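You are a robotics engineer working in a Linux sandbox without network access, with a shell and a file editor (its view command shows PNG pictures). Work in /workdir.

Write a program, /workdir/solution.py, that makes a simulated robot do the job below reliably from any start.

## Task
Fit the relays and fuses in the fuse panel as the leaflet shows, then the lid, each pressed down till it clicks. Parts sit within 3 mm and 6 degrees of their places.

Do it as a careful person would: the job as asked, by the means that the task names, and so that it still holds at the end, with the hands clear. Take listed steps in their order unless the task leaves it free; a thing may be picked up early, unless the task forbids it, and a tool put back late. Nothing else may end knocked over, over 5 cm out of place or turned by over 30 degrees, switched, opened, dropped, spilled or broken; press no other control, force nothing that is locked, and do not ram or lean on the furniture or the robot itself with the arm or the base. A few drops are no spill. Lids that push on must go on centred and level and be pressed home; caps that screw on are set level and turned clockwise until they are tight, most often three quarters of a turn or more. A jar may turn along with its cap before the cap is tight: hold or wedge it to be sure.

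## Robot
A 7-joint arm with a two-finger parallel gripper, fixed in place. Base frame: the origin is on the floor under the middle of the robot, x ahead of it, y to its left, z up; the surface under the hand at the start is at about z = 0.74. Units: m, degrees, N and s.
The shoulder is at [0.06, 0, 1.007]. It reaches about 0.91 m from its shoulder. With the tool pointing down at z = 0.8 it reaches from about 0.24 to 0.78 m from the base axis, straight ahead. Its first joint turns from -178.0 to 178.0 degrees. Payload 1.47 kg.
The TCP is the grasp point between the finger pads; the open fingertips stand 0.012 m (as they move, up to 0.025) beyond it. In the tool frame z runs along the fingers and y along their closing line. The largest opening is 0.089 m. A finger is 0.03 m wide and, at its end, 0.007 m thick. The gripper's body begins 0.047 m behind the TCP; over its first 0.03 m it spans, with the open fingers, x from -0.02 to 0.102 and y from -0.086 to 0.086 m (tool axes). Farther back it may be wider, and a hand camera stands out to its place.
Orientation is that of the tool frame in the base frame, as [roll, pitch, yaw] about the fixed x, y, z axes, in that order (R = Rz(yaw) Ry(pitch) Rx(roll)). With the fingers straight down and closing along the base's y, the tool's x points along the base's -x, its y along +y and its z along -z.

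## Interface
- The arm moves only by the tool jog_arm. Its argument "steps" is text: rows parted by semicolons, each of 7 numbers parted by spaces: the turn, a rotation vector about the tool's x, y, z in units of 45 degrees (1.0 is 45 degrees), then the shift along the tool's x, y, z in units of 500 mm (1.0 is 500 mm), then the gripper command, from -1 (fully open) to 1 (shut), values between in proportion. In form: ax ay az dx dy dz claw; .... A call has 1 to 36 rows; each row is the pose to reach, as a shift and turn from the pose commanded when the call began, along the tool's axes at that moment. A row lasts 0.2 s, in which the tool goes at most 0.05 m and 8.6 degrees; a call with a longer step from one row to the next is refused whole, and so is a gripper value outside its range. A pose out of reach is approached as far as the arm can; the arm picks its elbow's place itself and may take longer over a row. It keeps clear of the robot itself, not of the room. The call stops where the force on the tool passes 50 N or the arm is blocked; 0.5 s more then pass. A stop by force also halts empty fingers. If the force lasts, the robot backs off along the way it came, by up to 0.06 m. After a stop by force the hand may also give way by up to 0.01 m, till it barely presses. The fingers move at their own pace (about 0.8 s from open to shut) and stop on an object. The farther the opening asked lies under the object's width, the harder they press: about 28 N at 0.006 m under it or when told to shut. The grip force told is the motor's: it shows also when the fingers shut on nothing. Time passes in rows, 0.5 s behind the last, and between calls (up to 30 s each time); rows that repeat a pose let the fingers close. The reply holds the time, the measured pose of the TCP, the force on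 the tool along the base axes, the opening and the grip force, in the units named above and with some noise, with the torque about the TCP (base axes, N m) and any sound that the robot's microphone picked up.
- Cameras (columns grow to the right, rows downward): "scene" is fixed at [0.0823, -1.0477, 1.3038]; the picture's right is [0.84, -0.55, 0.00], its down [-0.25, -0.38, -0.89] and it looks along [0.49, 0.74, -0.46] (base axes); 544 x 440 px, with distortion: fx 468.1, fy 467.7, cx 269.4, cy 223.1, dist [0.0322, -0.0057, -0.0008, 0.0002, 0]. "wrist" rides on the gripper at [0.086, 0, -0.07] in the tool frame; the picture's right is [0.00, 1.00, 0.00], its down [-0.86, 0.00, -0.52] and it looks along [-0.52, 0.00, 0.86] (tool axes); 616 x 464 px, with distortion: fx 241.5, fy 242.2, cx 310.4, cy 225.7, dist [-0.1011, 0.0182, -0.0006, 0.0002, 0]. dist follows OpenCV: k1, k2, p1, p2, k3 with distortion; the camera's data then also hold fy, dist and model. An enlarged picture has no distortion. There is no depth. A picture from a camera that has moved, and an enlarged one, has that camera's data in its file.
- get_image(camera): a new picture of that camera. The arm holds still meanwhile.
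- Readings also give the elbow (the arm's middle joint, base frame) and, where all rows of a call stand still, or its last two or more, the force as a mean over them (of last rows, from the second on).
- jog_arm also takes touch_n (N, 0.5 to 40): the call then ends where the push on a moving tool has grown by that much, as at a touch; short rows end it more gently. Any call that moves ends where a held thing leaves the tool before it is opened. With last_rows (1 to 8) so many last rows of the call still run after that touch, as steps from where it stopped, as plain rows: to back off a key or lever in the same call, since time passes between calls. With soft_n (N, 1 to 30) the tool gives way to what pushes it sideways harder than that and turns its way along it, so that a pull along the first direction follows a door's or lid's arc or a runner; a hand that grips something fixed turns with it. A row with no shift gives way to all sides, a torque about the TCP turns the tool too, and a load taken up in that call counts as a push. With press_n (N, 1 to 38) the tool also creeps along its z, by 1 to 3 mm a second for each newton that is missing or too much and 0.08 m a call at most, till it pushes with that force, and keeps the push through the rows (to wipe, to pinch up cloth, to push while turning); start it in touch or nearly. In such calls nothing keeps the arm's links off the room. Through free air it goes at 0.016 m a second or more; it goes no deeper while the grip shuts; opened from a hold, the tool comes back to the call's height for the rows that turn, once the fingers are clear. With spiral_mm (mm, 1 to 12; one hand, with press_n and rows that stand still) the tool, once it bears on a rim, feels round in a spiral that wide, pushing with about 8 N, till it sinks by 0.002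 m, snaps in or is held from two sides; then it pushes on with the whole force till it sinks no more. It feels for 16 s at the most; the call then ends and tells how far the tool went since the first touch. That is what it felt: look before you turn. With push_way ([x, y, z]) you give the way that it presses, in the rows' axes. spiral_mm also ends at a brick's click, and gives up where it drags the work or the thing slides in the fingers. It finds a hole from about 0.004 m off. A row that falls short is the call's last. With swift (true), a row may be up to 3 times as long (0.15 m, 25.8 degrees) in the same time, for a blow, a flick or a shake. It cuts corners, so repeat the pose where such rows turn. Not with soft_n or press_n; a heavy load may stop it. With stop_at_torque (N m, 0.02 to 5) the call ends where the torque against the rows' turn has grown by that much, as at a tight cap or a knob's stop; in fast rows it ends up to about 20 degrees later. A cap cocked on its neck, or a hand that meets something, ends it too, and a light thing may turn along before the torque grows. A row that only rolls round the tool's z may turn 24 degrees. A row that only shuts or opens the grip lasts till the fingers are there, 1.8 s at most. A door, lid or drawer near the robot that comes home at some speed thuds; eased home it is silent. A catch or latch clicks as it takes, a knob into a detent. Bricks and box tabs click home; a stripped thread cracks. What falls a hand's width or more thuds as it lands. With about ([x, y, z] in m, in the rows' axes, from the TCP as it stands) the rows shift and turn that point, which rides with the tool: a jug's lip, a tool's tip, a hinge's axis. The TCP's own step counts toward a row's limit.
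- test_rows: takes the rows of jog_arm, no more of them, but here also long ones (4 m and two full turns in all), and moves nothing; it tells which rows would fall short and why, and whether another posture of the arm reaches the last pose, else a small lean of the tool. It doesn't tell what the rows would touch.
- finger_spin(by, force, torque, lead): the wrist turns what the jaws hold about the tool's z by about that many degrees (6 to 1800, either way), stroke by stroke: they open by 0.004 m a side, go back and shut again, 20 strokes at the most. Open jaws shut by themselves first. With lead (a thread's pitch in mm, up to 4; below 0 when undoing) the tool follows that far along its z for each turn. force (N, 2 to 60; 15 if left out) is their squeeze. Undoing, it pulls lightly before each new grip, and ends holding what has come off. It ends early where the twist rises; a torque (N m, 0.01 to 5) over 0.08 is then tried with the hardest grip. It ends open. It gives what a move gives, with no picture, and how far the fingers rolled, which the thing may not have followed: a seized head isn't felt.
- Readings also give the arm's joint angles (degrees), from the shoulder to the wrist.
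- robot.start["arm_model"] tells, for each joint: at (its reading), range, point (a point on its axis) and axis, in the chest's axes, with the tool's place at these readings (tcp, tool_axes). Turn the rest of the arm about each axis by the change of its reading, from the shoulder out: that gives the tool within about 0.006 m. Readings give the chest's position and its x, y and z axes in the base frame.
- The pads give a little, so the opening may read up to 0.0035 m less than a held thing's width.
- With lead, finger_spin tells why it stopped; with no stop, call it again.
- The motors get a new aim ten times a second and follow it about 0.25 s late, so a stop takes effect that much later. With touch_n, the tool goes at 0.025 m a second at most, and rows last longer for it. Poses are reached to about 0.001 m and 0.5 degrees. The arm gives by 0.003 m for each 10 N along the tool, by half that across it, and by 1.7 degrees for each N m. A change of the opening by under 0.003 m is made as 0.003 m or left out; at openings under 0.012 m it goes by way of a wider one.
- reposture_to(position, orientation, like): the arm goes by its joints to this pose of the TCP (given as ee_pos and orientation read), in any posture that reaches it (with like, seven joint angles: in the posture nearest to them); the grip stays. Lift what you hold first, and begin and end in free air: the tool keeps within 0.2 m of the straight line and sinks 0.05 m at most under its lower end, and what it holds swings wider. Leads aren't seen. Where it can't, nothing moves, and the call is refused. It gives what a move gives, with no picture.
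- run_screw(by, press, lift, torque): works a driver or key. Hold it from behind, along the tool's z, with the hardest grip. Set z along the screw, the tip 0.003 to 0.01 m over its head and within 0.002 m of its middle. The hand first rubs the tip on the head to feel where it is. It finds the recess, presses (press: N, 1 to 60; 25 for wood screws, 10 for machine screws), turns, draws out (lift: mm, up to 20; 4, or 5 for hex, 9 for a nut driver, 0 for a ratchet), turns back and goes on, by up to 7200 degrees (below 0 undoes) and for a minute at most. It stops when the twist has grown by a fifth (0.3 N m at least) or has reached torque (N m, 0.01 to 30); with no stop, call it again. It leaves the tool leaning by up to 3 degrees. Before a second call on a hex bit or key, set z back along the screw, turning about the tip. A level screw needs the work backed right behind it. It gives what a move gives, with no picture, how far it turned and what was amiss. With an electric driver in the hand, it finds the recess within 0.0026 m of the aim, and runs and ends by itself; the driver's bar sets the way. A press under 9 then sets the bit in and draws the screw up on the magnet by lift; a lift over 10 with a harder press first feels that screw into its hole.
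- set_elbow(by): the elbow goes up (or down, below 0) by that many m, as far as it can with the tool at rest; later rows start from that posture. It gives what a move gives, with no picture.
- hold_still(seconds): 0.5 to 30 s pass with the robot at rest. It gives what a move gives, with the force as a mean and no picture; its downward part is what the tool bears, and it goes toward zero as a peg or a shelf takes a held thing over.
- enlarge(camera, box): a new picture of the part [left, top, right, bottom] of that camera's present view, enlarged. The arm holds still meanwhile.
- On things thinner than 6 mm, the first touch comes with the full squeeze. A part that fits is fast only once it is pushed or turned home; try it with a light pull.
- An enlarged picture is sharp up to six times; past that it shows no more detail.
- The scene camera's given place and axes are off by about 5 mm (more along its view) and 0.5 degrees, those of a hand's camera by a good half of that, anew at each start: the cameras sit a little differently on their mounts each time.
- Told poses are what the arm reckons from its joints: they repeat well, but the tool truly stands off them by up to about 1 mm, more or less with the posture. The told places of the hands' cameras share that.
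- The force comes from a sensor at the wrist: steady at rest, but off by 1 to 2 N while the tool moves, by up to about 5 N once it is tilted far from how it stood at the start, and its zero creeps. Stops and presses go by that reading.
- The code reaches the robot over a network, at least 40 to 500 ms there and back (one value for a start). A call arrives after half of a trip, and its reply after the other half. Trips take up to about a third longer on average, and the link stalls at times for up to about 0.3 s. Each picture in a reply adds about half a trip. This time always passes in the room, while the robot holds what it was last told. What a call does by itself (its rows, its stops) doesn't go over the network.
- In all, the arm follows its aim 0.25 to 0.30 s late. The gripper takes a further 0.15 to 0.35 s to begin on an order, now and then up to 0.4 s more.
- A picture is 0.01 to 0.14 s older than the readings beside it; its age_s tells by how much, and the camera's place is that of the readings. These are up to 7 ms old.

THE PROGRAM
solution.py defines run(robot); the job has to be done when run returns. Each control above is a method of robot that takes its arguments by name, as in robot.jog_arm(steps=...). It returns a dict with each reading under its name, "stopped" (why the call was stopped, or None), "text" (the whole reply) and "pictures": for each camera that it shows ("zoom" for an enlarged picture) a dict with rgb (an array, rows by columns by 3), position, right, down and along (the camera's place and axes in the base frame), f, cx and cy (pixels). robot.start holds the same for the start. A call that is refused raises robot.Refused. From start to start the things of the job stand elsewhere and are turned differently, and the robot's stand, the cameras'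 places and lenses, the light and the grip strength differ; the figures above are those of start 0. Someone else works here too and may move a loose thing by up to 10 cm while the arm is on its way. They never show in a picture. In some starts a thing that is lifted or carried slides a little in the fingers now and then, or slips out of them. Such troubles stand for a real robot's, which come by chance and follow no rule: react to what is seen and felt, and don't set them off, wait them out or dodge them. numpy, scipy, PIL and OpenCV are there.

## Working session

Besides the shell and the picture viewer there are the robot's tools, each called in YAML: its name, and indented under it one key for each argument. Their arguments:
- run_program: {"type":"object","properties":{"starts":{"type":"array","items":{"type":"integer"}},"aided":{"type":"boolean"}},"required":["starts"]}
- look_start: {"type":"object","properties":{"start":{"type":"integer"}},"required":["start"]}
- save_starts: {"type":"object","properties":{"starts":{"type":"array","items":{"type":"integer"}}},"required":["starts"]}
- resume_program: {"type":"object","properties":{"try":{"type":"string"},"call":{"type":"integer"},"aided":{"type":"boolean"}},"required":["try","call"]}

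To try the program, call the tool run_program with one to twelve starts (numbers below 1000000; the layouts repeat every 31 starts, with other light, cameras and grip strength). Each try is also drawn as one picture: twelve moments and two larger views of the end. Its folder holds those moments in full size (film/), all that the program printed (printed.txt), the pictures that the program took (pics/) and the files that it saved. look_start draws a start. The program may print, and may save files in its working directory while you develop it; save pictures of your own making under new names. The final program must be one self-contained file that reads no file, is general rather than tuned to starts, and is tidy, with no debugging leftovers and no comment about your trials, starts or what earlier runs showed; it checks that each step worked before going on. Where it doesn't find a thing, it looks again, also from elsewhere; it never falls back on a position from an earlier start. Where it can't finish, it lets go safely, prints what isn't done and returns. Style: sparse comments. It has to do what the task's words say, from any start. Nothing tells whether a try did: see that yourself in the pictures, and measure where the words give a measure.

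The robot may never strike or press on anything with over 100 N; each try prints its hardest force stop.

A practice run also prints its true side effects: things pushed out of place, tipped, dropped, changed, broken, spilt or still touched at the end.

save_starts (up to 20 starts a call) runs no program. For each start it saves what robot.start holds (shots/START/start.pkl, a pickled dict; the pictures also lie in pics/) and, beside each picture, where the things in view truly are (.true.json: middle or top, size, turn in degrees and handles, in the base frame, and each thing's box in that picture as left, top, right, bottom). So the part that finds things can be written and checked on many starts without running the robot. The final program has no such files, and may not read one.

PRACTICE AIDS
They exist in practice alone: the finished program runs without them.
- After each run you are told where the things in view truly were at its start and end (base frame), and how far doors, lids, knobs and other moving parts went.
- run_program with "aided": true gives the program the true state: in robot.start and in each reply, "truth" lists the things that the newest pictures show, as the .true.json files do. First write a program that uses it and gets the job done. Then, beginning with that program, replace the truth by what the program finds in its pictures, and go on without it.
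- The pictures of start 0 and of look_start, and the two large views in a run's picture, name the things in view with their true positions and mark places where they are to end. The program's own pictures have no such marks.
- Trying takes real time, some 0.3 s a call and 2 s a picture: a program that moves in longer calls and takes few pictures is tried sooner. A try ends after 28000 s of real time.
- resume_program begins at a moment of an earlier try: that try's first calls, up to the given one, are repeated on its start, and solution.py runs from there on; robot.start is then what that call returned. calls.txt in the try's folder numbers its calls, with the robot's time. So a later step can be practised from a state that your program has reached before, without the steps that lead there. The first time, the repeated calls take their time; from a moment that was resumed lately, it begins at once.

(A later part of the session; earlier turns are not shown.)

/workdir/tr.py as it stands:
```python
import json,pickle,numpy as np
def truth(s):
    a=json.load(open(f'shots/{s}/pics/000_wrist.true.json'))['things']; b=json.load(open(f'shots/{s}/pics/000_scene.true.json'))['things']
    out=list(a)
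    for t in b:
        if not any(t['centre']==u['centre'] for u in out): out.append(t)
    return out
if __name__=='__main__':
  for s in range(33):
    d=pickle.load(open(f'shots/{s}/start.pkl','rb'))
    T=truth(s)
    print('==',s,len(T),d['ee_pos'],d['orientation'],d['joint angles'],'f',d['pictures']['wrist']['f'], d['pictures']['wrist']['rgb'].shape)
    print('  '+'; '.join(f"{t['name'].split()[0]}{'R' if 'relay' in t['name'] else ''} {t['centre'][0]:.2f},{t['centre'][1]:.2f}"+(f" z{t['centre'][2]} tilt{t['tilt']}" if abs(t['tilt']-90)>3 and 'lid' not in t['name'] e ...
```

run_program:
  starts: [102,105,108,116,120,123]

```text
start 102: the program ran to its end; ended at 2066 s after 934 calls; force stops 1, the hardest at 50 N; side effects: none; picture: runs/037_start102/film.png
truly, at the start (base frame, m): blue sixty amp fuse middle [0.719, 0.181, 0.744], turned -156.0 degrees; yellow twenty amp fuse middle [0.434, 0.208, 0.744], turned -60.0 degrees; orange forty amp fuse middle [0.507, 0.167, 0.744], turned 77.0 degrees; green thirty amp fuse middle [0.712, 0.121, 0.744], turned 96.0 degrees; yellow twenty amp fuse middle [0.733, 0.051, 0.744], turned -110.0 degrees; red fifty amp fuse middle [0.726, 0.374, 0.744], turned -145.0 degrees; green thirty amp fuse middle [0.409, 0.321, 0.744], turned -136.0 degrees; yellow twenty amp fuse middle [0.692, 0.281, 0.744], turned -21.0 degrees; orange forty amp fuse middle [0.46, 0.384, 0.744], turned 59.0 degrees; black relay middle [0.659, -0.49, 0.754], turned -58.0 degrees; white relay middle [0.381, -0.066, 0.754], turned -40.0 degrees; black relay middle [0.484, 0.053, 0.754], turned 43.0 degrees; purple relay middle [0.315, -0.213, 0.754], turned -100.0 degrees; flasher relay middle [0.304,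 -0.307, 0.754], turned -125.0 degrees; panel lid middle [0.657, -0.263, 0.777], turned 93.0 degrees
truly, at the end (base frame, m): blue sixty amp fuse middle [0.581, 0.138, 0.779], turned -90.0 degrees; yellow twenty amp fuse middle [0.581, 0.116, 0.779], turned -90.0 degrees; orange forty amp fuse middle [0.581, -0.038, 0.779], turned -90.0 degrees; green thirty amp fuse middle [0.581, 0.006, 0.779], turned -90.0 degrees; yellow twenty amp fuse middle [0.581, -0.016, 0.779], turned -90.0 degrees; red fifty amp fuse middle [0.58, 0.028, 0.779], turned -90.0 degrees; green thirty amp fuse middle [0.582, 0.072, 0.779], turned -90.0 degrees; yellow twenty amp fuse middle [0.581, 0.05, 0.779], turned -90.0 degrees; orange forty amp fuse middle [0.58, 0.094, 0.779], turned -90.0 degrees; black relay middle [0.632, 0.05, 0.782], turned -90.0 degrees; white relay middle [0.632, 0.091, 0.782], turned -90.0 degrees; black relay middle [0.632, 0.132, 0.783], turned -90.0 degrees; purple relay middle [0.632, 0.009, 0.782], turned -90.0 degrees; flasher relay middle [0.632, -0.031, 0.785], turned -90.0 degrees; panel lid middle [0.605, 0.05, 0.797], turned 90.0 degrees; leaflet middle [0.892, 0.184, 0.873], turned -87.0 degrees

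start 105: the program ran to its end; ended at 2969 s after 1219 calls; force stops 0; side effects: none; picture: runs/037_start105/film.png
truly, at the start (base frame, m): blue sixty amp fuse middle [0.525, 0.203, 0.744], turned -99.0 degrees; yellow twenty amp fuse middle [0.721, 0.194, 0.744], turned -156.0 degrees; orange forty amp fuse middle [0.618, 0.494, 0.744], turned 19.0 degrees; green thirty amp fuse middle [0.452, 0.142, 0.744], turned -70.0 degrees; yellow twenty amp fuse middle [0.455, 0.06, 0.744], turned 27.0 degrees; red fifty amp fuse middle [0.521, 0.171, 0.744], turned -179.0 degrees; green thirty amp fuse middle [0.706, 0.126, 0.744], turned 147.0 degrees; yellow twenty amp fuse middle [0.398, 0.4, 0.744], turned 50.0 degrees; orange forty amp fuse middle [0.756, 0.279, 0.744], turned 52.0 degrees; black relay middle [0.685, -0.125, 0.754], turned 117.0 degrees; white relay middle [0.517, 0.087, 0.754], turned 18.0 degrees; black relay middle [0.397, -0.007, 0.754], turned 165.0 degrees; purple relay middle [0.449, -0.178, 0.754], turned 68.0 degrees; flasher relay middle [0.388, -0.402, 0.754], turned 133.0 degrees; panel lid middle [0.67, -0.386, 0.777], turned 102.0 degrees
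truly, at the end (base frame, m): blue sixty amp fuse middle [0.581, 0.138, 0.779], turned -90.0 degrees; yellow twenty amp fuse middle [0.581, -0.016, 0.779], turned -90.0 degrees; orange forty amp fuse middle [0.581, 0.094, 0.779], turned -90.0 degrees; green thirty amp fuse middle [0.581, 0.072, 0.779], turned -90.0 degrees; yellow twenty amp fuse middle [0.581, 0.116, 0.779], turned -90.0 degrees; red fifty amp fuse middle [0.58, 0.028, 0.779], turned -90.0 degrees; green thirty amp fuse middle [0.581, 0.006, 0.779], turned -90.0 degrees; yellow twenty amp fuse middle [0.581, 0.05, 0.78], turned -90.0 degrees; orange forty amp fuse middle [0.581, -0.038, 0.779], turned -90.0 degrees; black relay middle [0.632, 0.132, 0.782], turned -90.0 degrees; white relay middle [0.632, 0.091, 0.782], turned -90.0 degrees; black relay middle [0.632, 0.05, 0.783], turned -90.0 degrees; purple relay middle [0.631, 0.009, 0.782], turned -90.0 degrees; flasher relay middle [0.632, -0.032, 0.785], turned -90.0 degrees; panel lid middle [0.605, 0.05, 0.797], turned 90.0 degrees; leaflet middle [0.928, 0.146, 0.873], turned -93.0 degrees

start 108: the program ran to its end; ended at 2252 s after 1036 calls; force stops 0; side effects: none; picture: runs/037_start108/film.png
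truly, at the start (base frame, m): blue sixty amp fuse middle [0.432, 0.259, 0.744], turned -133.0 degrees; yellow twenty amp fuse middle [0.504, 0.247, 0.744], turned 58.0 degrees; orange forty amp fuse middle [0.739, 0.293, 0.744], turned -98.0 degrees; green thirty amp fuse middle [0.752, 0.145, 0.744], turned 3.0 degrees; yellow twenty amp fuse middle [0.575, 0.415, 0.744], turned 95.0 degrees; red fifty amp fuse middle [0.749, 0.387, 0.744], turned -101.0 degrees; green thirty amp fuse middle [0.505, 0.065, 0.744], turned -74.0 degrees; yellow twenty amp fuse middle [0.695, 0.42, 0.744], turned 27.0 degrees; orange forty amp fuse middle [0.528, 0.178, 0.744], turned 29.0 degrees; black relay middle [0.476, -0.057, 0.754], turned -3.0 degrees; white relay middle [0.756, 0.057, 0.754], turned 109.0 degrees; black relay middle [0.519, -0.286, 0.754], turned -47.0 degrees; purple relay middle [0.493, -0.517, 0.754], turned -19.0 degrees; flasher relay middle [0.717, -0.518, 0.754], turned 3.0 degrees; panel lid middle [0.721, -0.315, 0.777], turned -82.0 degrees
truly, at the end (base frame, m): blue sixty amp fuse middle [0.631, 0.088, 0.779], turned -90.0 degrees; yellow twenty amp fuse middle [0.631, 0.0, 0.779], turned -90.0 degrees; orange forty amp fuse middle [0.631, -0.088, 0.779], turned -90.0 degrees; green thirty amp fuse middle [0.631, -0.044, 0.779], turned -90.0 degrees; yellow twenty amp fuse middle [0.631, 0.066, 0.779], turned -90.0 degrees; red fifty amp fuse middle [0.631, -0.022, 0.779], turned -90.0 degrees; green thirty amp fuse middle [0.631, 0.022, 0.779], turned -90.0 degrees; yellow twenty amp fuse middle [0.631, -0.066, 0.779], turned -90.0 degrees; orange forty amp fuse middle [0.631, 0.044, 0.779], turned -90.0 degrees; black relay middle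 [0.681, 0.0, 0.782], turned -90.0 degrees; white relay middle [0.682, 0.041, 0.782], turned -90.0 degrees; black relay middle [0.682, 0.082, 0.782], turned -90.0 degrees; purple relay middle [0.682, -0.041, 0.783], turned -90.0 degrees; flasher relay middle [0.682, -0.082, 0.785], turned -90.0 degrees; panel lid middle [0.655, 0.0, 0.797], turned -90.0 degrees; leaflet middle [0.955, 0.056, 0.873], turned -92.0 degrees

start 116: the program ran to its end; ended at 2052 s after 918 calls; force stops 0; side effects: none; picture: runs/037_start116/film.png
truly, at the start (base frame, m): blue sixty amp fuse middle [0.729, 0.324, 0.744], turned -122.0 degrees; yellow twenty amp fuse middle [0.746, 0.139, 0.744], turned -135.0 degrees; orange forty amp fuse middle [0.508, -0.143, 0.744], turned -72.0 degrees; green thirty amp fuse middle [0.352, 0.221, 0.744], turned -123.0 degrees; yellow twenty amp fuse middle [0.414, 0.305, 0.744], turned -45.0 degrees; red fifty amp fuse middle [0.423, 0.201, 0.744], turned -85.0 degrees; green thirty amp fuse middle [0.633, 0.188, 0.761], turned -180.0 degrees; yellow twenty amp fuse middle [0.473, 0.301, 0.744], turned 166.0 degrees; orange forty amp fuse middle [0.472, 0.139, 0.744], turned -18.0 degrees; black relay middle [0.427, -0.173, 0.754], turned 123.0 degrees; white relay middle [0.454, 0.022, 0.754], turned -68.0 degrees; black relay middle [0.652, -0.543, 0.754], turned 151.0 degrees; purple relay middle [0.553, -0.515, 0.754], turned 57.0 degrees; flasher relay middle [0.368, -0.047, 0.754], turned 125.0 degrees; panel lid middle [0.651, -0.256, 0.777], turned -110.0 degrees
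truly, at the end (base frame, m): blue sixty amp fuse middle [0.581, 0.088, 0.779], turned 90.0 degrees; yellow twenty amp fuse middle [0.581, -0.066, 0.779], turned -90.0 degrees; orange forty amp fuse middle [0.581, 0.044, 0.779], turned -90.0 degrees; green thirty amp fuse middle [0.581, -0.044, 0.779], turned -90.0 degrees; yellow twenty amp fuse middle [0.581, 0.066, 0.779], turned -90.0 degrees; red fifty amp fuse middle [0.581, -0.022, 0.779], turned -90.0 degrees; green thirty amp fuse middle [0.581, 0.022, 0.779], turned 90.0 degrees; yellow twenty amp fuse middle [0.581, 0.0, 0.779], turned -90.0 degrees; orange forty amp fuse middle [0.582, -0.088, 0.779], turned -90.0 degrees; black relay middle [0.632, 0.0, 0.782], turned -90.0 degrees; white relay middle [0.632, 0.041, 0.782], turned -90.0 degrees; black relay middle [0.632, 0.082, 0.782], turned -90.0 degrees; purple relay middle [0.632, -0.041, 0.782], turned -90.0 degrees; flasher relay middle [0.632, -0.082, 0.785], turned -90.0 degrees; panel lid middle [0.605, 0.0, 0.797], turned -90.0 degrees; leaflet middle [0.924, 0.095, 0.873], turned -95.0 degrees

start 120: the program ran to its end; ended at 1879 s after 841 calls; force stops 0; side effects: none; picture: runs/037_start120/film.png
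truly, at the start (base frame, m): blue sixty amp fuse middle [0.726, 0.18, 0.744], turned 15.0 degrees; yellow twenty amp fuse middle [0.443, 0.1, 0.744], turned 0.0 degrees; orange forty amp fuse middle [0.379, 0.176, 0.744], turned 93.0 degrees; green thirty amp fuse middle [0.382, 0.243, 0.744], turned -133.0 degrees; yellow twenty amp fuse middle [0.375, 0.323, 0.744], turned -39.0 degrees; red fifty amp fuse middle [0.428, 0.164, 0.744], turned 85.0 degrees; green thirty amp fuse middle [0.45, 0.304, 0.744], turned 107.0 degrees; yellow twenty amp fuse middle [0.499, 0.126, 0.744], turned -12.0 degrees; orange forty amp fuse middle [0.485, 0.199, 0.744], turned -112.0 degrees; black relay middle [0.426, -0.474, 0.754], turned -120.0 degrees; white relay middle [0.391, -0.176, 0.754], turned 34.0 degrees; black relay middle [0.46, -0.024, 0.754], turned -114.0 degrees; purple relay middle [0.304, -0.241, 0.754], turned 132.0 degrees; flasher relay middle [0.443, -0.38, 0.754], turned -43.0 degrees; panel lid middle [0.717, -0.343, 0.777], turned 174.0 degrees
truly, at the end (base frame, m): blue sixty amp fuse middle [0.581, 0.138, 0.779], turned 90.0 degrees; yellow twenty amp fuse middle [0.581, 0.05, 0.779], turned -90.0 degrees; orange forty amp fuse middle [0.581, 0.094, 0.779], turned -90.0 degrees; green thirty amp fuse middle [0.581, 0.006, 0.779], turned -90.0 degrees; yellow twenty amp fuse middle [0.581, 0.116, 0.779], turned -90.0 degrees; red fifty amp fuse middle [0.581, 0.028, 0.779], turned -90.0 degrees; green thirty amp fuse middle [0.581, 0.072, 0.779], turned -90.0 degrees; yellow twenty amp fuse middle [0.581, -0.016, 0.779], turned -90.0 degrees; orange forty amp fuse middle [0.581, -0.038, 0.779], turned -90.0 degrees; black relay middle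 [0.632, 0.132, 0.782], turned -90.0 degrees; white relay middle [0.632, 0.091, 0.782], turned -90.0 degrees; black relay middle [0.632, 0.05, 0.783], turned -90.0 degrees; purple relay middle [0.632, 0.009, 0.782], turned -90.0 degrees; flasher relay middle [0.631, -0.032, 0.785], turned -90.0 degrees; panel lid middle [0.605, 0.05, 0.797], turned -90.0 degrees; leaflet middle [0.9, 0.036, 0.873], turned -87.0 degrees

start 123: the program ran to its end; ended at 2289 s after 941 calls; force stops 0; side effects: none; picture: runs/037_start123/film.png
truly, at the start (base frame, m): blue sixty amp fuse middle [0.325, 0.177, 0.744], turned -82.0 degrees; yellow twenty amp fuse middle [0.595, 0.41, 0.744], turned 90.0 degrees; orange forty amp fuse middle [0.717, -0.002, 0.744], turned 63.0 degrees; green thirty amp fuse middle [0.444, 0.272, 0.744], turned -145.0 degrees; yellow twenty amp fuse middle [0.657, 0.427, 0.744], turned 62.0 degrees; red fifty amp fuse middle [0.703, 0.296, 0.744], turned 178.0 degrees; green thirty amp fuse middle [0.448, 0.076, 0.744], turned 76.0 degrees; yellow twenty amp fuse middle [0.462, 0.19, 0.744], turned -90.0 degrees; orange forty amp fuse middle [0.702, 0.201, 0.744], turned 48.0 degrees; black relay middle [0.647, -0.482, 0.754], turned -130.0 degrees; white relay middle [0.415, -0.319, 0.754], turned 150.0 degrees; black relay middle [0.422, -0.072, 0.754], turned 151.0 degrees; purple relay middle [0.591, -0.431, 0.754], turned -75.0 degrees; flasher relay middle [0.481, -0.071, 0.754], turned 93.0 degrees; panel lid middle [0.634, -0.279, 0.777], turned -90.0 degrees
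truly, at the end (base frame, m): blue sixty amp fuse middle [0.581, 0.088, 0.779], turned 90.0 degrees; yellow twenty amp fuse middle [0.581, 0.066, 0.779], turned -90.0 degrees; orange forty amp fuse middle [0.581, -0.088, 0.779], turned -90.0 degrees; green thirty amp fuse middle [0.581, -0.044, 0.779], turned -90.0 degrees; yellow twenty amp fuse middle [0.581, 0.0, 0.779], turned -90.0 degrees; red fifty amp fuse middle [0.581, -0.022, 0.779], turned -90.0 degrees; green thirty amp fuse middle [0.581, 0.022, 0.779], turned -90.0 degrees; yellow twenty amp fuse middle [0.581, -0.066, 0.779], turned -90.0 degrees; orange forty amp fuse middle [0.58, 0.044, 0.779], turned -90.0 degrees; black relay middle [0.632, 0.0, 0.782], turned 90.0 degrees; white relay middle [0.632, 0.041, 0.782], turned -90.0 degrees; black relay middle [0.632, 0.082, 0.782], turned 90.0 degrees; purple relay middle [0.632, -0.041, 0.782], turned 90.0 degrees; flasher relay middle [0.632, -0.082, 0.785], turned -90.0 degrees; panel lid middle [0.605, 0.0, 0.797], turned -90.0 degrees; leaflet middle [0.878, 0.142, 0.873], turned -92.0 degrees
```

```bash
cd /workdir && cmp solution.py old/final_a.py && ls runs/037_start102 runs/037_start105 | head -30; for s in 102 105 108 116 120 123; do echo "== $s"; cat runs/037_start$s/printed.txt | head -5; done; head -c 1500 runs/037_start105/calls.txt
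```

```text
runs/037_start102:
calls.txt
film
film.png
pics
printed.txt
solution.py

runs/037_start105:
calls.txt
film
film.png
pics
printed.txt
solution.py
== 102
== 105
== 108
== 116
== 120
== 123
1 5.1 s jog_arm
2 7.9 s jog_arm
3 8.9 s jog_arm
4 10.4 s reposture_to
5 10.6 s get_image
6 13.7 s jog_arm
7 14.0 s get_image
8 16.6 s jog_arm
9 17.6 s jog_arm
10 19.1 s reposture_to
11 19.3 s get_image
12 24.6 s jog_arm
13 26.6 s jog_arm
14 27.5 s jog_arm
15 29.2 s reposture_to
16 29.5 s get_image
17 32.4 s jog_arm
18 32.6 s get_image
19 51.7 s jog_arm
20 51.9 s enlarge
21 56.1 s jog_arm
22 56.4 s enlarge
23 60.5 s jog_arm
24 61.6 s jog_arm
25 63.2 s reposture_to
26 63.4 s enlarge
27 67.8 s jog_arm
28 68.0 s enlarge
29 71.0 s jog_arm
30 71.2 s enlarge
31 82.2 s jog_arm
32 85.3 s jog_arm
33 85.6 s enlarge
34 97.0 s jog_arm
35 98.8 s jog_arm
36 99.1 s enlarge
37 105.9 s jog_arm
38 106.1 s enlarge
39 110.8 s jog_arm
40 111.0 s enlarge
41 114.8 s jog_arm
42 115.1 s enlarge
43 120.1 s jog_arm
44 120.3 s enlarge
45 125.7 s jog_arm
46 129.4 s jog_arm
47 130.4 s jog_arm
48 132.0 s reposture_to
49 132.2 s enlarge
50 137.5 s jog_arm
51 138.5 s jog_arm
52 138.8 s enlarge
53 144.1 s jog_arm
54 145.2 s jog_arm
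55 146.1 s jog_arm
56 147.8 s reposture_to
57 148.1 s enlarge
58 155.0 s jog_arm
59 157.1 s jog_arm
60 157.4 s enlarge
61 163.4 s jog_arm
62 163.7 s enlarge
63 172.2 s jog_arm
64 175.7 s jog_arm
65 175.9 s enlarge
66 182.1 s jog_arm
67 182.4 s enlarge
68 189.2 s jog_arm
69 189.5 s enlarge
70 195.6 s jog_arm
71 195.8 s enlarge
72 201.5 s jog_arm
73 201.8 s enlarge
74 206.5 s jog_arm
75 206.7 s enlarge
76 213.5 s jog_arm
77 213.7 s enlarge
78 219.2 s jog_arm
79 219.5 s enlarge
80 224.
```

View /workdir/runs/037_start105/film.png

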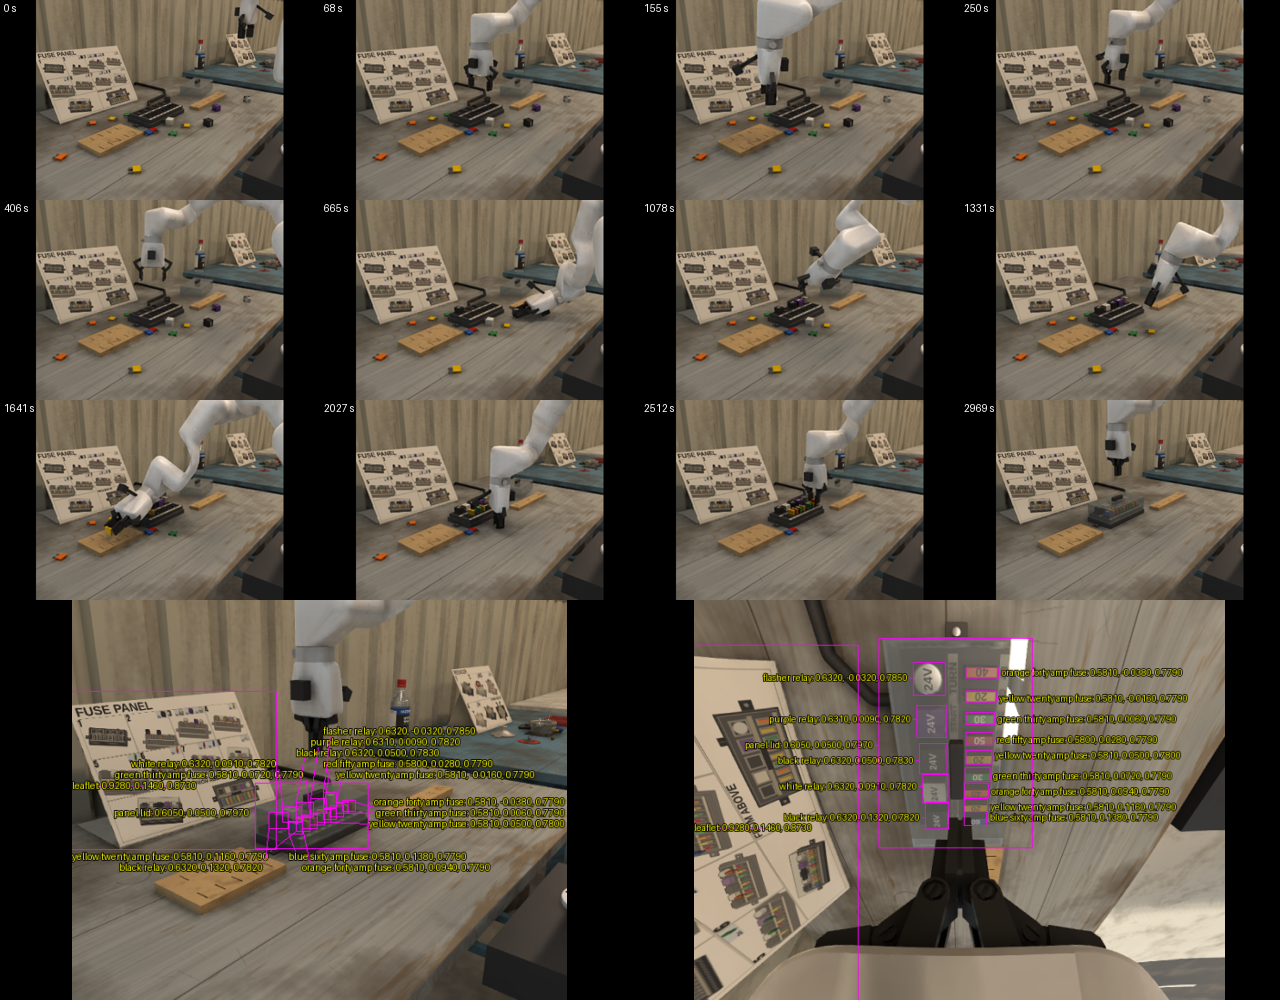

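run_program:
  starts: [103,106,109,112,115,119]

```text
start 103: the program ran to its end; ended at 2120 s after 903 calls; force stops 0; side effects: none; picture: runs/038_start103/film.png
truly, at the start (base frame, m): blue sixty amp fuse middle [0.423, -0.029, 0.744], turned 100.0 degrees; yellow twenty amp fuse middle [0.771, 0.197, 0.744], turned 99.0 degrees; orange forty amp fuse middle [0.463, 0.311, 0.744], turned -61.0 degrees; green thirty amp fuse middle [0.444, 0.201, 0.744], turned 109.0 degrees; yellow twenty amp fuse middle [0.71, -0.108, 0.744], turned -142.0 degrees; red fifty amp fuse middle [0.726, 0.018, 0.744], turned 171.0 degrees; green thirty amp fuse middle [0.719, 0.113, 0.744], turned -46.0 degrees; yellow twenty amp fuse middle [0.618, 0.316, 0.744], turned 160.0 degrees; orange forty amp fuse middle [0.461, 0.04, 0.744], turned 143.0 degrees; black relay middle [0.625, -0.288, 0.754], turned 31.0 degrees; white relay middle [0.419, -0.463, 0.754], turned 51.0 degrees; black relay middle [0.477, -0.148, 0.754], turned 75.0 degrees; purple relay middle [0.455, -0.59, 0.754], turned -12.0 degrees; flasher relay middle [0.411, -0.24, 0.754], turned 133.0 degrees; panel lid middle [0.691, -0.54, 0.777], turned 68.0 degrees
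truly, at the end (base frame, m): blue sixty amp fuse middle [0.582, -0.012, 0.779], turned 90.0 degrees; yellow twenty amp fuse middle [0.581, -0.1, 0.779], turned -90.0 degrees; orange forty amp fuse middle [0.581, -0.056, 0.779], turned -90.0 degrees; green thirty amp fuse middle [0.581, -0.078, 0.779], turned -90.0 degrees; yellow twenty amp fuse middle [0.581, -0.166, 0.779], turned -90.0 degrees; red fifty amp fuse middle [0.581, -0.122, 0.779], turned -90.0 degrees; green thirty amp fuse middle [0.581, -0.144, 0.78], turned -90.0 degrees; yellow twenty amp fuse middle [0.581, -0.034, 0.779], turned -90.0 degrees; orange forty amp fuse middle [0.581, -0.188, 0.779], turned -90.0 degrees; black relay middle [0.632, -0.018, 0.782], turned -90.0 degrees; white relay middle [0.632, -0.059, 0.783], turned -90.0 degrees; black relay middle [0.632, -0.1, 0.782], turned -90.0 degrees; purple relay middle [0.632, -0.141, 0.783], turned -90.0 degrees; flasher relay middle [0.632, -0.182, 0.785], turned -90.0 degrees; panel lid middle [0.605, -0.1, 0.797], turned 90.0 degrees; leaflet middle [0.906, -0.103, 0.873], turned -88.0 degrees

start 106: the program ran to its end; ended at 2258 s after 975 calls; force stops 0; side effects: none; picture: runs/038_start106/film.png
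truly, at the start (base frame, m): blue sixty amp fuse middle [0.421, 0.366, 0.744], turned -44.0 degrees; yellow twenty amp fuse middle [0.702, 0.451, 0.744], turned -14.0 degrees; orange forty amp fuse middle [0.738, 0.236, 0.744], turned 145.0 degrees; green thirty amp fuse middle [0.685, 0.3, 0.744], turned -152.0 degrees; yellow twenty amp fuse middle [0.492, 0.135, 0.744], turned 65.0 degrees; red fifty amp fuse middle [0.47, 0.243, 0.744], turned -75.0 degrees; green thirty amp fuse middle [0.54, 0.288, 0.744], turned 153.0 degrees; yellow twenty amp fuse middle [0.665, 0.589, 0.744], turned -130.0 degrees; orange forty amp fuse middle [0.715, 0.359, 0.744], turned -63.0 degrees; black relay middle [0.746, -0.306, 0.754], turned -95.0 degrees; white relay middle [0.614, -0.348, 0.754], turned 91.0 degrees; black relay middle [0.478, 0.047, 0.754], turned -163.0 degrees; purple relay middle [0.405, -0.231, 0.754], turned 80.0 degrees; flasher relay middle [0.449, -0.367, 0.754], turned 115.0 degrees; panel lid middle [0.671, -0.137, 0.777], turned -72.0 degrees
truly, at the end (base frame, m): blue sixty amp fuse middle [0.581, 0.238, 0.779], turned 90.0 degrees; yellow twenty amp fuse middle [0.58, 0.15, 0.78], turned -90.0 degrees; orange forty amp fuse middle [0.581, 0.194, 0.779], turned -90.0 degrees; green thirty amp fuse middle [0.581, 0.106, 0.779], turned -90.0 degrees; yellow twenty amp fuse middle [0.581, 0.216, 0.779], turned -90.0 degrees; red fifty amp fuse middle [0.58, 0.128, 0.78], turned -90.0 degrees; green thirty amp fuse middle [0.581, 0.172, 0.779], turned -90.0 degrees; yellow twenty amp fuse middle [0.581, 0.084, 0.779], turned -90.0 degrees; orange forty amp fuse middle [0.581, 0.062, 0.78], turned -90.0 degrees; black relay middle [0.632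, 0.15, 0.782], turned -90.0 degrees; white relay middle [0.632, 0.191, 0.782], turned -90.0 degrees; black relay middle [0.632, 0.232, 0.782], turned -90.0 degrees; purple relay middle [0.632, 0.109, 0.782], turned -90.0 degrees; flasher relay middle [0.632, 0.068, 0.785], turned 90.0 degrees; panel lid middle [0.605, 0.15, 0.797], turned -90.0 degrees; leaflet middle [0.882, 0.242, 0.873], turned -91.0 degrees

start 109: the program ran to its end; ended at 3241 s after 1315 calls; force stops 0; side effects: none; picture: runs/038_start109/film.png
truly, at the start (base frame, m): blue sixty amp fuse middle [0.45, 0.314, 0.744], turned -90.0 degrees; yellow twenty amp fuse middle [0.441, 0.199, 0.744], turned 104.0 degrees; orange forty amp fuse middle [0.416, 0.075, 0.744], turned -91.0 degrees; green thirty amp fuse middle [0.499, 0.141, 0.744], turned 168.0 degrees; yellow twenty amp fuse middle [0.731, 0.092, 0.744], turned 87.0 degrees; red fifty amp fuse middle [0.737, 0.183, 0.744], turned -138.0 degrees; green thirty amp fuse middle [0.423, -0.031, 0.744], turned 123.0 degrees; yellow twenty amp fuse middle [0.697, 0.007, 0.744], turned 27.0 degrees; orange forty amp fuse middle [0.636, 0.432, 0.744], turned 45.0 degrees; black relay middle [0.506, -0.529, 0.754], turned -104.0 degrees; white relay middle [0.31, -0.31, 0.754], turned 172.0 degrees; black relay middle [0.424, -0.116, 0.754], turned -170.0 degrees; purple relay middle [0.441, -0.194, 0.754], turned -23.0 degrees; flasher relay middle [0.487, -0.116, 0.754], turned -83.0 degrees; panel lid middle [0.648, -0.291, 0.777], turned -92.0 degrees
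truly, at the end (base frame, m): blue sixty amp fuse middle [0.581, 0.088, 0.779], turned -90.0 degrees; yellow twenty amp fuse middle [0.581, 0.066, 0.779], turned -90.0 degrees; orange forty amp fuse middle [0.581, 0.044, 0.779], turned -90.0 degrees; green thirty amp fuse middle [0.581, 0.022, 0.779], turned -90.0 degrees; yellow twenty amp fuse middle [0.581, 0.0, 0.779], turned -90.0 degrees; red fifty amp fuse middle [0.581, -0.022, 0.779], turned -90.0 degrees; green thirty amp fuse middle [0.581, -0.044, 0.779], turned -90.0 degrees; yellow twenty amp fuse middle [0.581, -0.066, 0.779], turned -90.0 degrees; orange forty amp fuse middle [0.581, -0.088, 0.779], turned -90.0 degrees; black relay middle [0.632, 0.082, 0.782], turned -90.0 degrees; white relay middle [0.632, 0.041, 0.782], turned -90.0 degrees; black relay middle [0.632, 0.0, 0.782], turned -90.0 degrees; purple relay middle [0.632, -0.041, 0.782], turned 90.0 degrees; flasher relay middle [0.632, -0.082, 0.785], turned 90.0 degrees; panel lid middle [0.605, 0.0, 0.797], turned -90.0 degrees; leaflet middle [0.91, 0.15, 0.873], turned -84.0 degrees

start 112: the program ran to its end; ended at 2300 s after 996 calls; force stops 0; side effects: none; picture: runs/038_start112/film.png
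truly, at the start (base frame, m): blue sixty amp fuse middle [0.349, 0.2, 0.744], turned -129.0 degrees; yellow twenty amp fuse middle [0.734, 0.26, 0.744], turned 147.0 degrees; orange forty amp fuse middle [0.753, 0.355, 0.744], turned 99.0 degrees; green thirty amp fuse middle [0.746, 0.045, 0.744], turned -99.0 degrees; yellow twenty amp fuse middle [0.401, 0.269, 0.744], turned -111.0 degrees; red fifty amp fuse middle [0.73, 0.165, 0.744], turned -156.0 degrees; green thirty amp fuse middle [0.5, -0.049, 0.744], turned -111.0 degrees; yellow twenty amp fuse middle [0.44, 0.412, 0.744], turned 123.0 degrees; orange forty amp fuse middle [0.408, 0.159, 0.744], turned -105.0 degrees; black relay middle [0.697, -0.362, 0.754], turned 179.0 degrees; white relay middle [0.592, -0.47, 0.754], turned -153.0 degrees; black relay middle [0.412, -0.05, 0.754], turned -15.0 degrees; purple relay middle [0.407, -0.455, 0.754], turned -55.0 degrees; flasher relay middle [0.367, -0.344, 0.754], turned 143.0 degrees; panel lid middle [0.667, -0.204, 0.777], turned -73.0 degrees
truly, at the end (base frame, m): blue sixty amp fuse middle [0.581, 0.138, 0.779], turned 90.0 degrees; yellow twenty amp fuse middle [0.581, -0.016, 0.779], turned -90.0 degrees; orange forty amp fuse middle [0.581, -0.038, 0.779], turned -90.0 degrees; green thirty amp fuse middle [0.581, 0.072, 0.779], turned -90.0 degrees; yellow twenty amp fuse middle [0.581, 0.05, 0.779], turned -90.0 degrees; red fifty amp fuse middle [0.581, 0.028, 0.779], turned -90.0 degrees; green thirty amp fuse middle [0.58, 0.006, 0.779], turned -90.0 degrees; yellow twenty amp fuse middle [0.581, 0.116, 0.78], turned -90.0 degrees; orange forty amp fuse middle [0.581, 0.094, 0.779], turned -90.0 degrees; black relay middle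 [0.632, 0.05, 0.782], turned 90.0 degrees; white relay middle [0.632, 0.091, 0.782], turned -90.0 degrees; black relay middle [0.632, 0.132, 0.782], turned -90.0 degrees; purple relay middle [0.632, 0.009, 0.782], turned -90.0 degrees; flasher relay middle [0.632, -0.032, 0.785], turned -90.0 degrees; panel lid middle [0.605, 0.05, 0.797], turned -90.0 degrees; leaflet middle [0.91, 0.036, 0.873], turned -81.0 degrees

start 115: the program ran to its end; ended at 1958 s after 908 calls; force stops 0; side effects: none; picture: runs/038_start115/film.png
truly, at the start (base frame, m): blue sixty amp fuse middle [0.766, 0.102, 0.744], turned 66.0 degrees; yellow twenty amp fuse middle [0.394, 0.049, 0.744], turned 135.0 degrees; orange forty amp fuse middle [0.427, -0.077, 0.744], turned -130.0 degrees; green thirty amp fuse middle [0.451, 0.089, 0.744], turned -174.0 degrees; yellow twenty amp fuse middle [0.741, -0.072, 0.744], turned 175.0 degrees; red fifty amp fuse middle [0.747, -0.203, 0.744], turned 35.0 degrees; green thirty amp fuse middle [0.682, 0.105, 0.744], turned 85.0 degrees; yellow twenty amp fuse middle [0.713, 0.014, 0.744], turned 93.0 degrees; orange forty amp fuse middle [0.389, -0.155, 0.744], turned 173.0 degrees; black relay middle [0.374, -0.605, 0.754], turned -9.0 degrees; white relay middle [0.499, -0.216, 0.754], turned -55.0 degrees; black relay middle [0.689, -0.426, 0.754], turned 3.0 degrees; purple relay middle [0.416, -0.551, 0.754], turned -152.0 degrees; flasher relay middle [0.478, -0.379, 0.754], turned -113.0 degrees; panel lid middle [0.701, -0.596, 0.777], turned -53.0 degrees
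truly, at the end (base frame, m): blue sixty amp fuse middle [0.581, -0.162, 0.779], turned -90.0 degrees; yellow twenty amp fuse middle [0.582, -0.184, 0.779], turned -90.0 degrees; orange forty amp fuse middle [0.581, -0.206, 0.78], turned -90.0 degrees; green thirty amp fuse middle [0.582, -0.294, 0.779], turned -90.0 degrees; yellow twenty amp fuse middle [0.581, -0.316, 0.779], turned -90.0 degrees; red fifty amp fuse middle [0.581, -0.272, 0.779], turned -90.0 degrees; green thirty amp fuse middle [0.581, -0.228, 0.779], turned -90.0 degrees; yellow twenty amp fuse middle [0.581, -0.25, 0.779], turned -90.0 degrees; orange forty amp fuse middle [0.582, -0.338, 0.779], turned -90.0 degrees; black relay middle [0.632, -0.168, 0.782], turned -90.0 degrees; white relay middle [0.632, -0.209, 0.782], turned -90.0 degrees; black relay middle [0.632, -0.25, 0.782], turned -90.0 degrees; purple relay middle [0.632, -0.291, 0.783], turned -90.0 degrees; flasher relay middle [0.633, -0.332, 0.785], turned -90.0 degrees; panel lid middle [0.748, -0.63, 0.777], turned -53.0 degrees
Stopped: the lid cannot be gripped. Not fitted: lid.

start 119: the program ran to its end; ended at 2112 s after 943 calls; force stops 0; side effects: none; picture: runs/038_start119/film.png
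truly, at the start (base frame, m): blue sixty amp fuse middle [0.638, 0.401, 0.744], turned 2.0 degrees; yellow twenty amp fuse middle [0.481, 0.116, 0.744], turned 86.0 degrees; orange forty amp fuse middle [0.768, 0.138, 0.744], turned -133.0 degrees; green thirty amp fuse middle [0.524, 0.239, 0.744], turned 113.0 degrees; yellow twenty amp fuse middle [0.526, 0.052, 0.744], turned 141.0 degrees; red fifty amp fuse middle [0.811, 0.076, 0.744], turned -162.0 degrees; green thirty amp fuse middle [0.437, -0.022, 0.744], turned -142.0 degrees; yellow twenty amp fuse middle [0.566, 0.376, 0.744], turned -5.0 degrees; orange forty amp fuse middle [0.795, 0.227, 0.744], turned -106.0 degrees; black relay middle [0.539, -0.116, 0.754], turned 175.0 degrees; white relay middle [0.802, 0.003, 0.754], turned -60.0 degrees; black relay middle [0.702, -0.244, 0.754], turned 94.0 degrees; purple relay middle [0.428, -0.422, 0.754], turned 67.0 degrees; flasher relay middle [0.474, -0.338, 0.754], turned 80.0 degrees; panel lid middle [0.71, -0.497, 0.777], turned -88.0 degrees
truly, at the end (base frame, m): blue sixty amp fuse middle [0.631, 0.038, 0.779], turned 90.0 degrees; yellow twenty amp fuse middle [0.63, -0.05, 0.779], turned -90.0 degrees; orange forty amp fuse middle [0.63, -0.138, 0.779], turned -90.0 degrees; green thirty amp fuse middle [0.631, -0.094, 0.779], turned -90.0 degrees; yellow twenty amp fuse middle [0.631, -0.116, 0.779], turned -90.0 degrees; red fifty amp fuse middle [0.631, -0.072, 0.779], turned -90.0 degrees; green thirty amp fuse middle [0.631, -0.028, 0.779], turned -90.0 degrees; yellow twenty amp fuse middle [0.631, 0.016, 0.779], turned -90.0 degrees; orange forty amp fuse middle [0.631, -0.006, 0.779], turned -90.0 degrees; black relay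 middle [0.682, -0.05, 0.782], turned -90.0 degrees; white relay middle [0.682, -0.009, 0.782], turned -90.0 degrees; black relay middle [0.682, 0.032, 0.782], turned -90.0 degrees; purple relay middle [0.681, -0.091, 0.783], turned -90.0 degrees; flasher relay middle [0.682, -0.132, 0.785], turned -90.0 degrees; panel lid middle [0.655, -0.05, 0.797], turned -90.0 degrees; leaflet middle [0.957, -0.033, 0.873], turned -93.0 degrees
```

View /workdir/runs/038_start115/film.png

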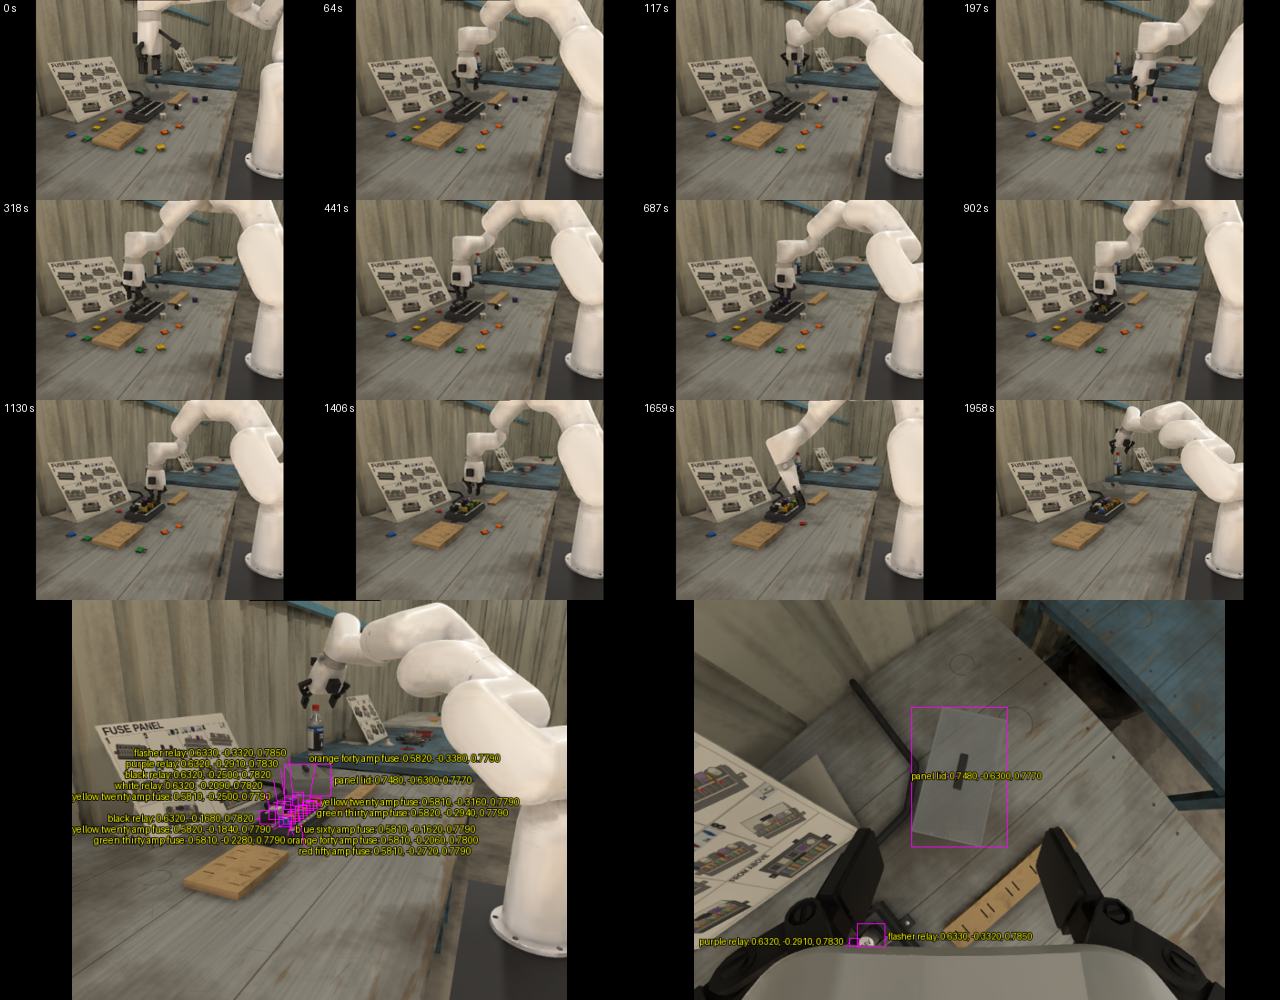

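```bash
cd /workdir; tail -n 130 runs/038_start115/calls.txt | awk '{printf "%s:%s:%s ", $1,$2,substr($4,1,3)}'; echo; ls runs/038_start115/pics | tail -60 | grep png | tr '\n' ' '; cat t8.py; cat h2.py; cat trace.py
```

```text
777:1694.6:enl 778:1698.3:jog 779:1699.4:jog 780:1701.3:jog 781:1703.0:jog 782:1703.9:jog 783:1707.3:jog 784:1707.4:enl 785:1710.0:jog 786:1710.1:enl 787:1711.3:jog 788:1712.7:jog 789:1717.9:jog 790:1720.5:jog 791:1723.2:jog 792:1725.9:jog 793:1729.7:jog 794:1731.3:jog 795:1732.8:jog 796:1734.4:jog 797:1736.1:jog 798:1736.2:enl 799:1739.7:jog 800:1739.8:enl 801:1743.5:jog 802:1743.6:enl 803:1748.9:jog 804:1750.3:jog 805:1750.5:enl 806:1755.0:jog 807:1756.0:jog 808:1757.7:jog 809:1758.7:jog 810:1761.3:jog 811:1762.9:jog 812:1764.0:jog 813:1769.0:jog 814:1771.9:jog 815:1772.0:enl 816:1773.5:jog 817:1773.6:enl 818:1774.7:jog 819:1777.1:jog 820:1778.7:jog 821:1780.6:jog 822:1785.7:jog 823:1788.7:jog 824:1788.8:enl 825:1792.5:jog 826:1793.5:jog 827:1795.4:jog 828:1797.0:jog 829:1797.9:jog 830:1800.6:jog 831:1800.7:enl 832:1802.6:jog 833:1802.7:enl 834:1803.8:jog 835:1805.1:jog 836:1810.6:jog 837:1827.9:jog 838:1830.5:jog 839:1833.2:jog 840:1837.0:jog 841:1838.6:jog 842:1840.1:jog 843:1844.4:jog 844:1844.5:enl 845:1846.2:jog 846:1848.0:jog 847:1848.1:enl 848:1850.9:jog 849:1852.5:jog 850:1854.0:rep 851:1854.1:enl 852:1859.4:jog 853:1864.5:jog 854:1867.3:jog 855:1868.1:jog 856:1869.8:rep 857:1869.9:get 858:1872.0:jog 859:1872.0:get 860:1874.1:jog 861:1874.2:get 862:1876.1:jog 863:1877.0:jog 864:1878.5:rep 865:1878.5:get 866:1880.6:jog 867:1881.5:jog 868:1882.6:jog 869:1882.7:get 870:1884.8:jog 871:1885.8:jog 872:1887.0:jog 873:1887.0:get 874:1896.7:jog 875:1898.2:jog 876:1898.3:enl 877:1900.4:jog 878:1900.5:enl 879:1901.7:jog 880:1901.8:enl 881:1904.3:jog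 882:1904.4:enl 883:1909.5:jog 884:1912.0:jog 885:1912.9:jog 886:1915.0:rep 887:1915.2:get 888:1917.7:jog 889:1917.8:get 890:1920.3:jog 891:1920.4:get 892:1922.9:jog 893:1923.8:jog 894:1925.3:rep 895:1925.5:get 896:1928.4:jog 897:1928.4:get 898:1931.3:jog 899:1932.2:jog 900:1933.5:rep 901:1933.6:get 902:1943.4:jog 903:1948.5:jog 904:1952.9:jog 905:1953.0:enl 906:1957.7:jog 
846_zoom.png 858_zoom.png 860_zoom.png 862_zoom.png 866_zoom.png 876_zoom.png 878_zoom.png 885_zoom.png 892_zoom.png 894_zoom.png 906_zoom.png 909_zoom.png 913_zoom.png 919_wrist.png 921_wrist.png 923_wrist.png 927_wrist.png 932_wrist.png 937_wrist.png 940_zoom.png 942_zoom.png 944_zoom.png 946_zoom.png 951_wrist.png 953_wrist.png 955_wrist.png 959_wrist.png 961_wrist.png 965_wrist.png 970_zoom.png from dev import *
from tr import truth
import time,sys
from multiprocessing import Pool
class Rb: pass
Pn=pickle.load(open('panels.pkl','rb')); R=pickle.load(open('rooms14.pkl','rb'))
def room_of(s,flip=0):
    room=Room(); T=truth(s)
    x,y=Pn[s][:2,3]; y={9:0,15:.05,18:.05,26:-.05}.get(s,round(y/.05)*.05); x=.655 if x>.635 else .605
    P=R[s][1]['panel'] if s in R else shift(x,y,.775)
    room.things={'panel':P,'fuse rack':P@shift(-.0192,.2706,-.019),'relay rack':P@shift(-.0743,-.3198,-.019),'leaflet':R[s][1]['leaflet'] if s in R else P@shift(.215,0,-.035)@turn(EY,-63)}
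    for t in T:
        k=t['name'].split()[0]; c=np.array(t['centre'])
        if k=='panel': room.things['lid']=shift(c[0],c[1],TABLE)@turn(EZ,t['yaw']+90); continue
        p=Part(k,None)
        if abs(t['tilt']-90)<30:
            yaw=t['yaw']+180*flip; d=.00625 if p.fuse else .0055
            p.place=p.laid(c+d*turn(EZ,yaw)[:3,0],yaw)
        else:
            p.place=shift(c[0],c[1],t['foot_top_z'][0]+p.blade)@turn(EZ,t['yaw']+(90 if p.fuse else 0))
        room.parts.append(p)
    return room
def arm_of(s,room):
    rb=Rb(); rb.start=pickle.load(open(f'shots/{s}/start.pkl','rb')); return Arm(rb,room)
def job(a):
    s,flip=a; room=room_of(s,flip); arm=arm_of(s,room); pl=Planner(arm,room); out=[]
    for p in room.parts:
        t=time.time(); g=pl.grip_for(p); dt=time.time()-t
        out.append((p.kind,p.middle,g and g[1],dt,g and g[0]))
    t=time.time(); g=pl.grip_for(Lid(room.things['lid'])); out.append(('lid',room.things['lid'][:3,3],g and '_',time.time()-t,g))
    return s,flip,out
if __name__=='__main__':
    S=[int(a) for a in sys.argv[1:]] or range(31)
    with Pool(os.cpu_count()) as P_:
        for s,flip,out in P_.imap(job,[(s,f) for s in S for f in (0,1)]):
            print(s,flip,''.join((o[2] or '!')[0].upper().replace('S','U') if o[2]!='stand' else '.' for o in out),'t%.1f max%.1f'%(sum(o[3] for o in out),max(o[3] for o in out)),[(o[0],(o[1][:2]*1e3).round().tolist()) for o in out if not o[2]])
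def run(robot):
    job=resumed(robot,'030_start54/s0900.pkl')
    try: job.fit('green',6)
    except Failed as e: print(e)
import os; os.environ["OPENBLAS_NUM_THREADS"]="1"
import pickle,time as _time
import numpy as np
np.set_printoptions(precision=2,suppress=True,linewidth=220)
_LOG=None; _N=[0,0]; KEEP=True
def trace(*a):
    global _LOG
    if _LOG is None: _LOG=open('log.txt','w')
    print(f'[{_N[0]}]',*[f'{x:.3g}' if isinstance(x,float) else x for x in a],file=_LOG,flush=True)
def trace_reply(a,r):
    extra=[x[:110] for x in a.text.split('\n') if x.split(':')[0] not in ('time','ee_pos','orientation','ft_force','moment','width','grip_force','joint angles','elbow','chest position','chest axes',"joints allow a turn about the tool's z of",'mean force')]
    extra=[x[:60] for x in extra if 'stops so far' not in x]
    extra=[x.replace('the force on the tool changed by as much as ','TOUCH') for x in extra if x]
    if _N[0]: trace('   ',np.round(a.tool[:3,3]*1e3,1),'F',a.force.round(1),'w',a.width,*extra)
def counted(robot):
    class R:
        def __getattr__(s,n):
            f=getattr(robot,n)
            if n in('start','Refused'): return f
            def g(**k):
                _N[0]+=1; r=f(**k); s.last=r
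                if r.get('truth'): _T[0]=r['truth']
                return r
            return g
    return R()
def show(D): return np.r_[D[:3,3]*1e3,np.degrees(rotvec(D[:3,:3]))]
def keep(name,view,/,*items,**data):
    if not KEEP: return
    name=f'k{_N[0]:04d}_{name}'
    d=dict(view.__dict__); d['rgb']=view.rgb.astype(np.uint8); d['cache']={};
    d['rgb']=cv2.imencode('.png',d['rgb'])[1]
    pickle.dump((d,items,data),open(name+'.pkl','wb'))
_T=[None]
def truth_now(): return _T[0]
def truly(place,thing):
    T=_T[0]
    if not T: return ''
    T=T['things'] if isinstance(T,dict) else T
    mid=apply(place,(0,0,(thing.height-getattr(thing,'blade',0))/2))
    t=min(T,key=lambda t:np.linalg.norm(np.array(t.get('centre',(9,9,9)))-mid))
    return f"TRUE {t['name'][:6]} {np.round((np.array(t['centre'])-mid)*1e3,1)} tilt {t.get('tilt',0)} vs {np.degrees(np.arccos(np.clip(place[2,2],-1,1))):.0f}"

def plain_room(room): return dict(things=dict(room.things),parts=[(p.kind,p.place) for p in room.parts],seated=[(p.kind,p.place) for p in room.seated])
def fill_room(room,d): room.things=dict(d['things']); room.parts=[Part(*p) for p in d['parts']]; room.seated=[Lid(p[1]) if p[0]=='lid' else Part(*p) for p in d['seated']]; return room
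def packed(view):
    d=dict(view.__dict__); d['cache']={}; d['rgb']=cv2.imencode('.jpg',view.rgb.astype(np.uint8),[1,98])[1]; return d
def unpacked(d):
    v=View.__new__(View); v.__dict__.update(d); v.rgb=cv2.imdecode(d['rgb'],1).astype(np.float32); return v
def snap(job):
    e=job.eyes
    pickle.dump(dict(room=plain_room(job.room),mount=job.arm.mount,grey=e.grey,todo=job.todo,opening=job.arm.opening,bare=e.bare,rounds=e.rounds,before={k:(a,b,[packed(v) for v in c]) for k,(a,b,c) in e.before.items()}),open(f's{_N[0]:04d}.pkl','wb'))
def unsnap(job,f):
    d=pickle.load(open(f,'rb')); e=job.eyes; fill_room(job.room,d['room']); job.arm.mount=d['mount']; e.grey=d['grey']; job.todo=list(d['todo']); job.arm.opening=d['opening']; e.bare=d['bare']; e.rounds=d['rounds']
    e.before={k:(a,b,[unpacked(v) for v in c]) for k,(a,b,c) in d['before'].items()}
def resumed(robot,f):
    st=robot.start
    if 'arm_model' not in st: st['arm_model']=pickle.load(open('/workdir/shots/0/start.pkl','rb'))['arm_model']
    st.update(robot.get_image(camera='wrist'))
    job=Job(counted(robot)); unsnap(job,'/workdir/runs/'+f); return job
```

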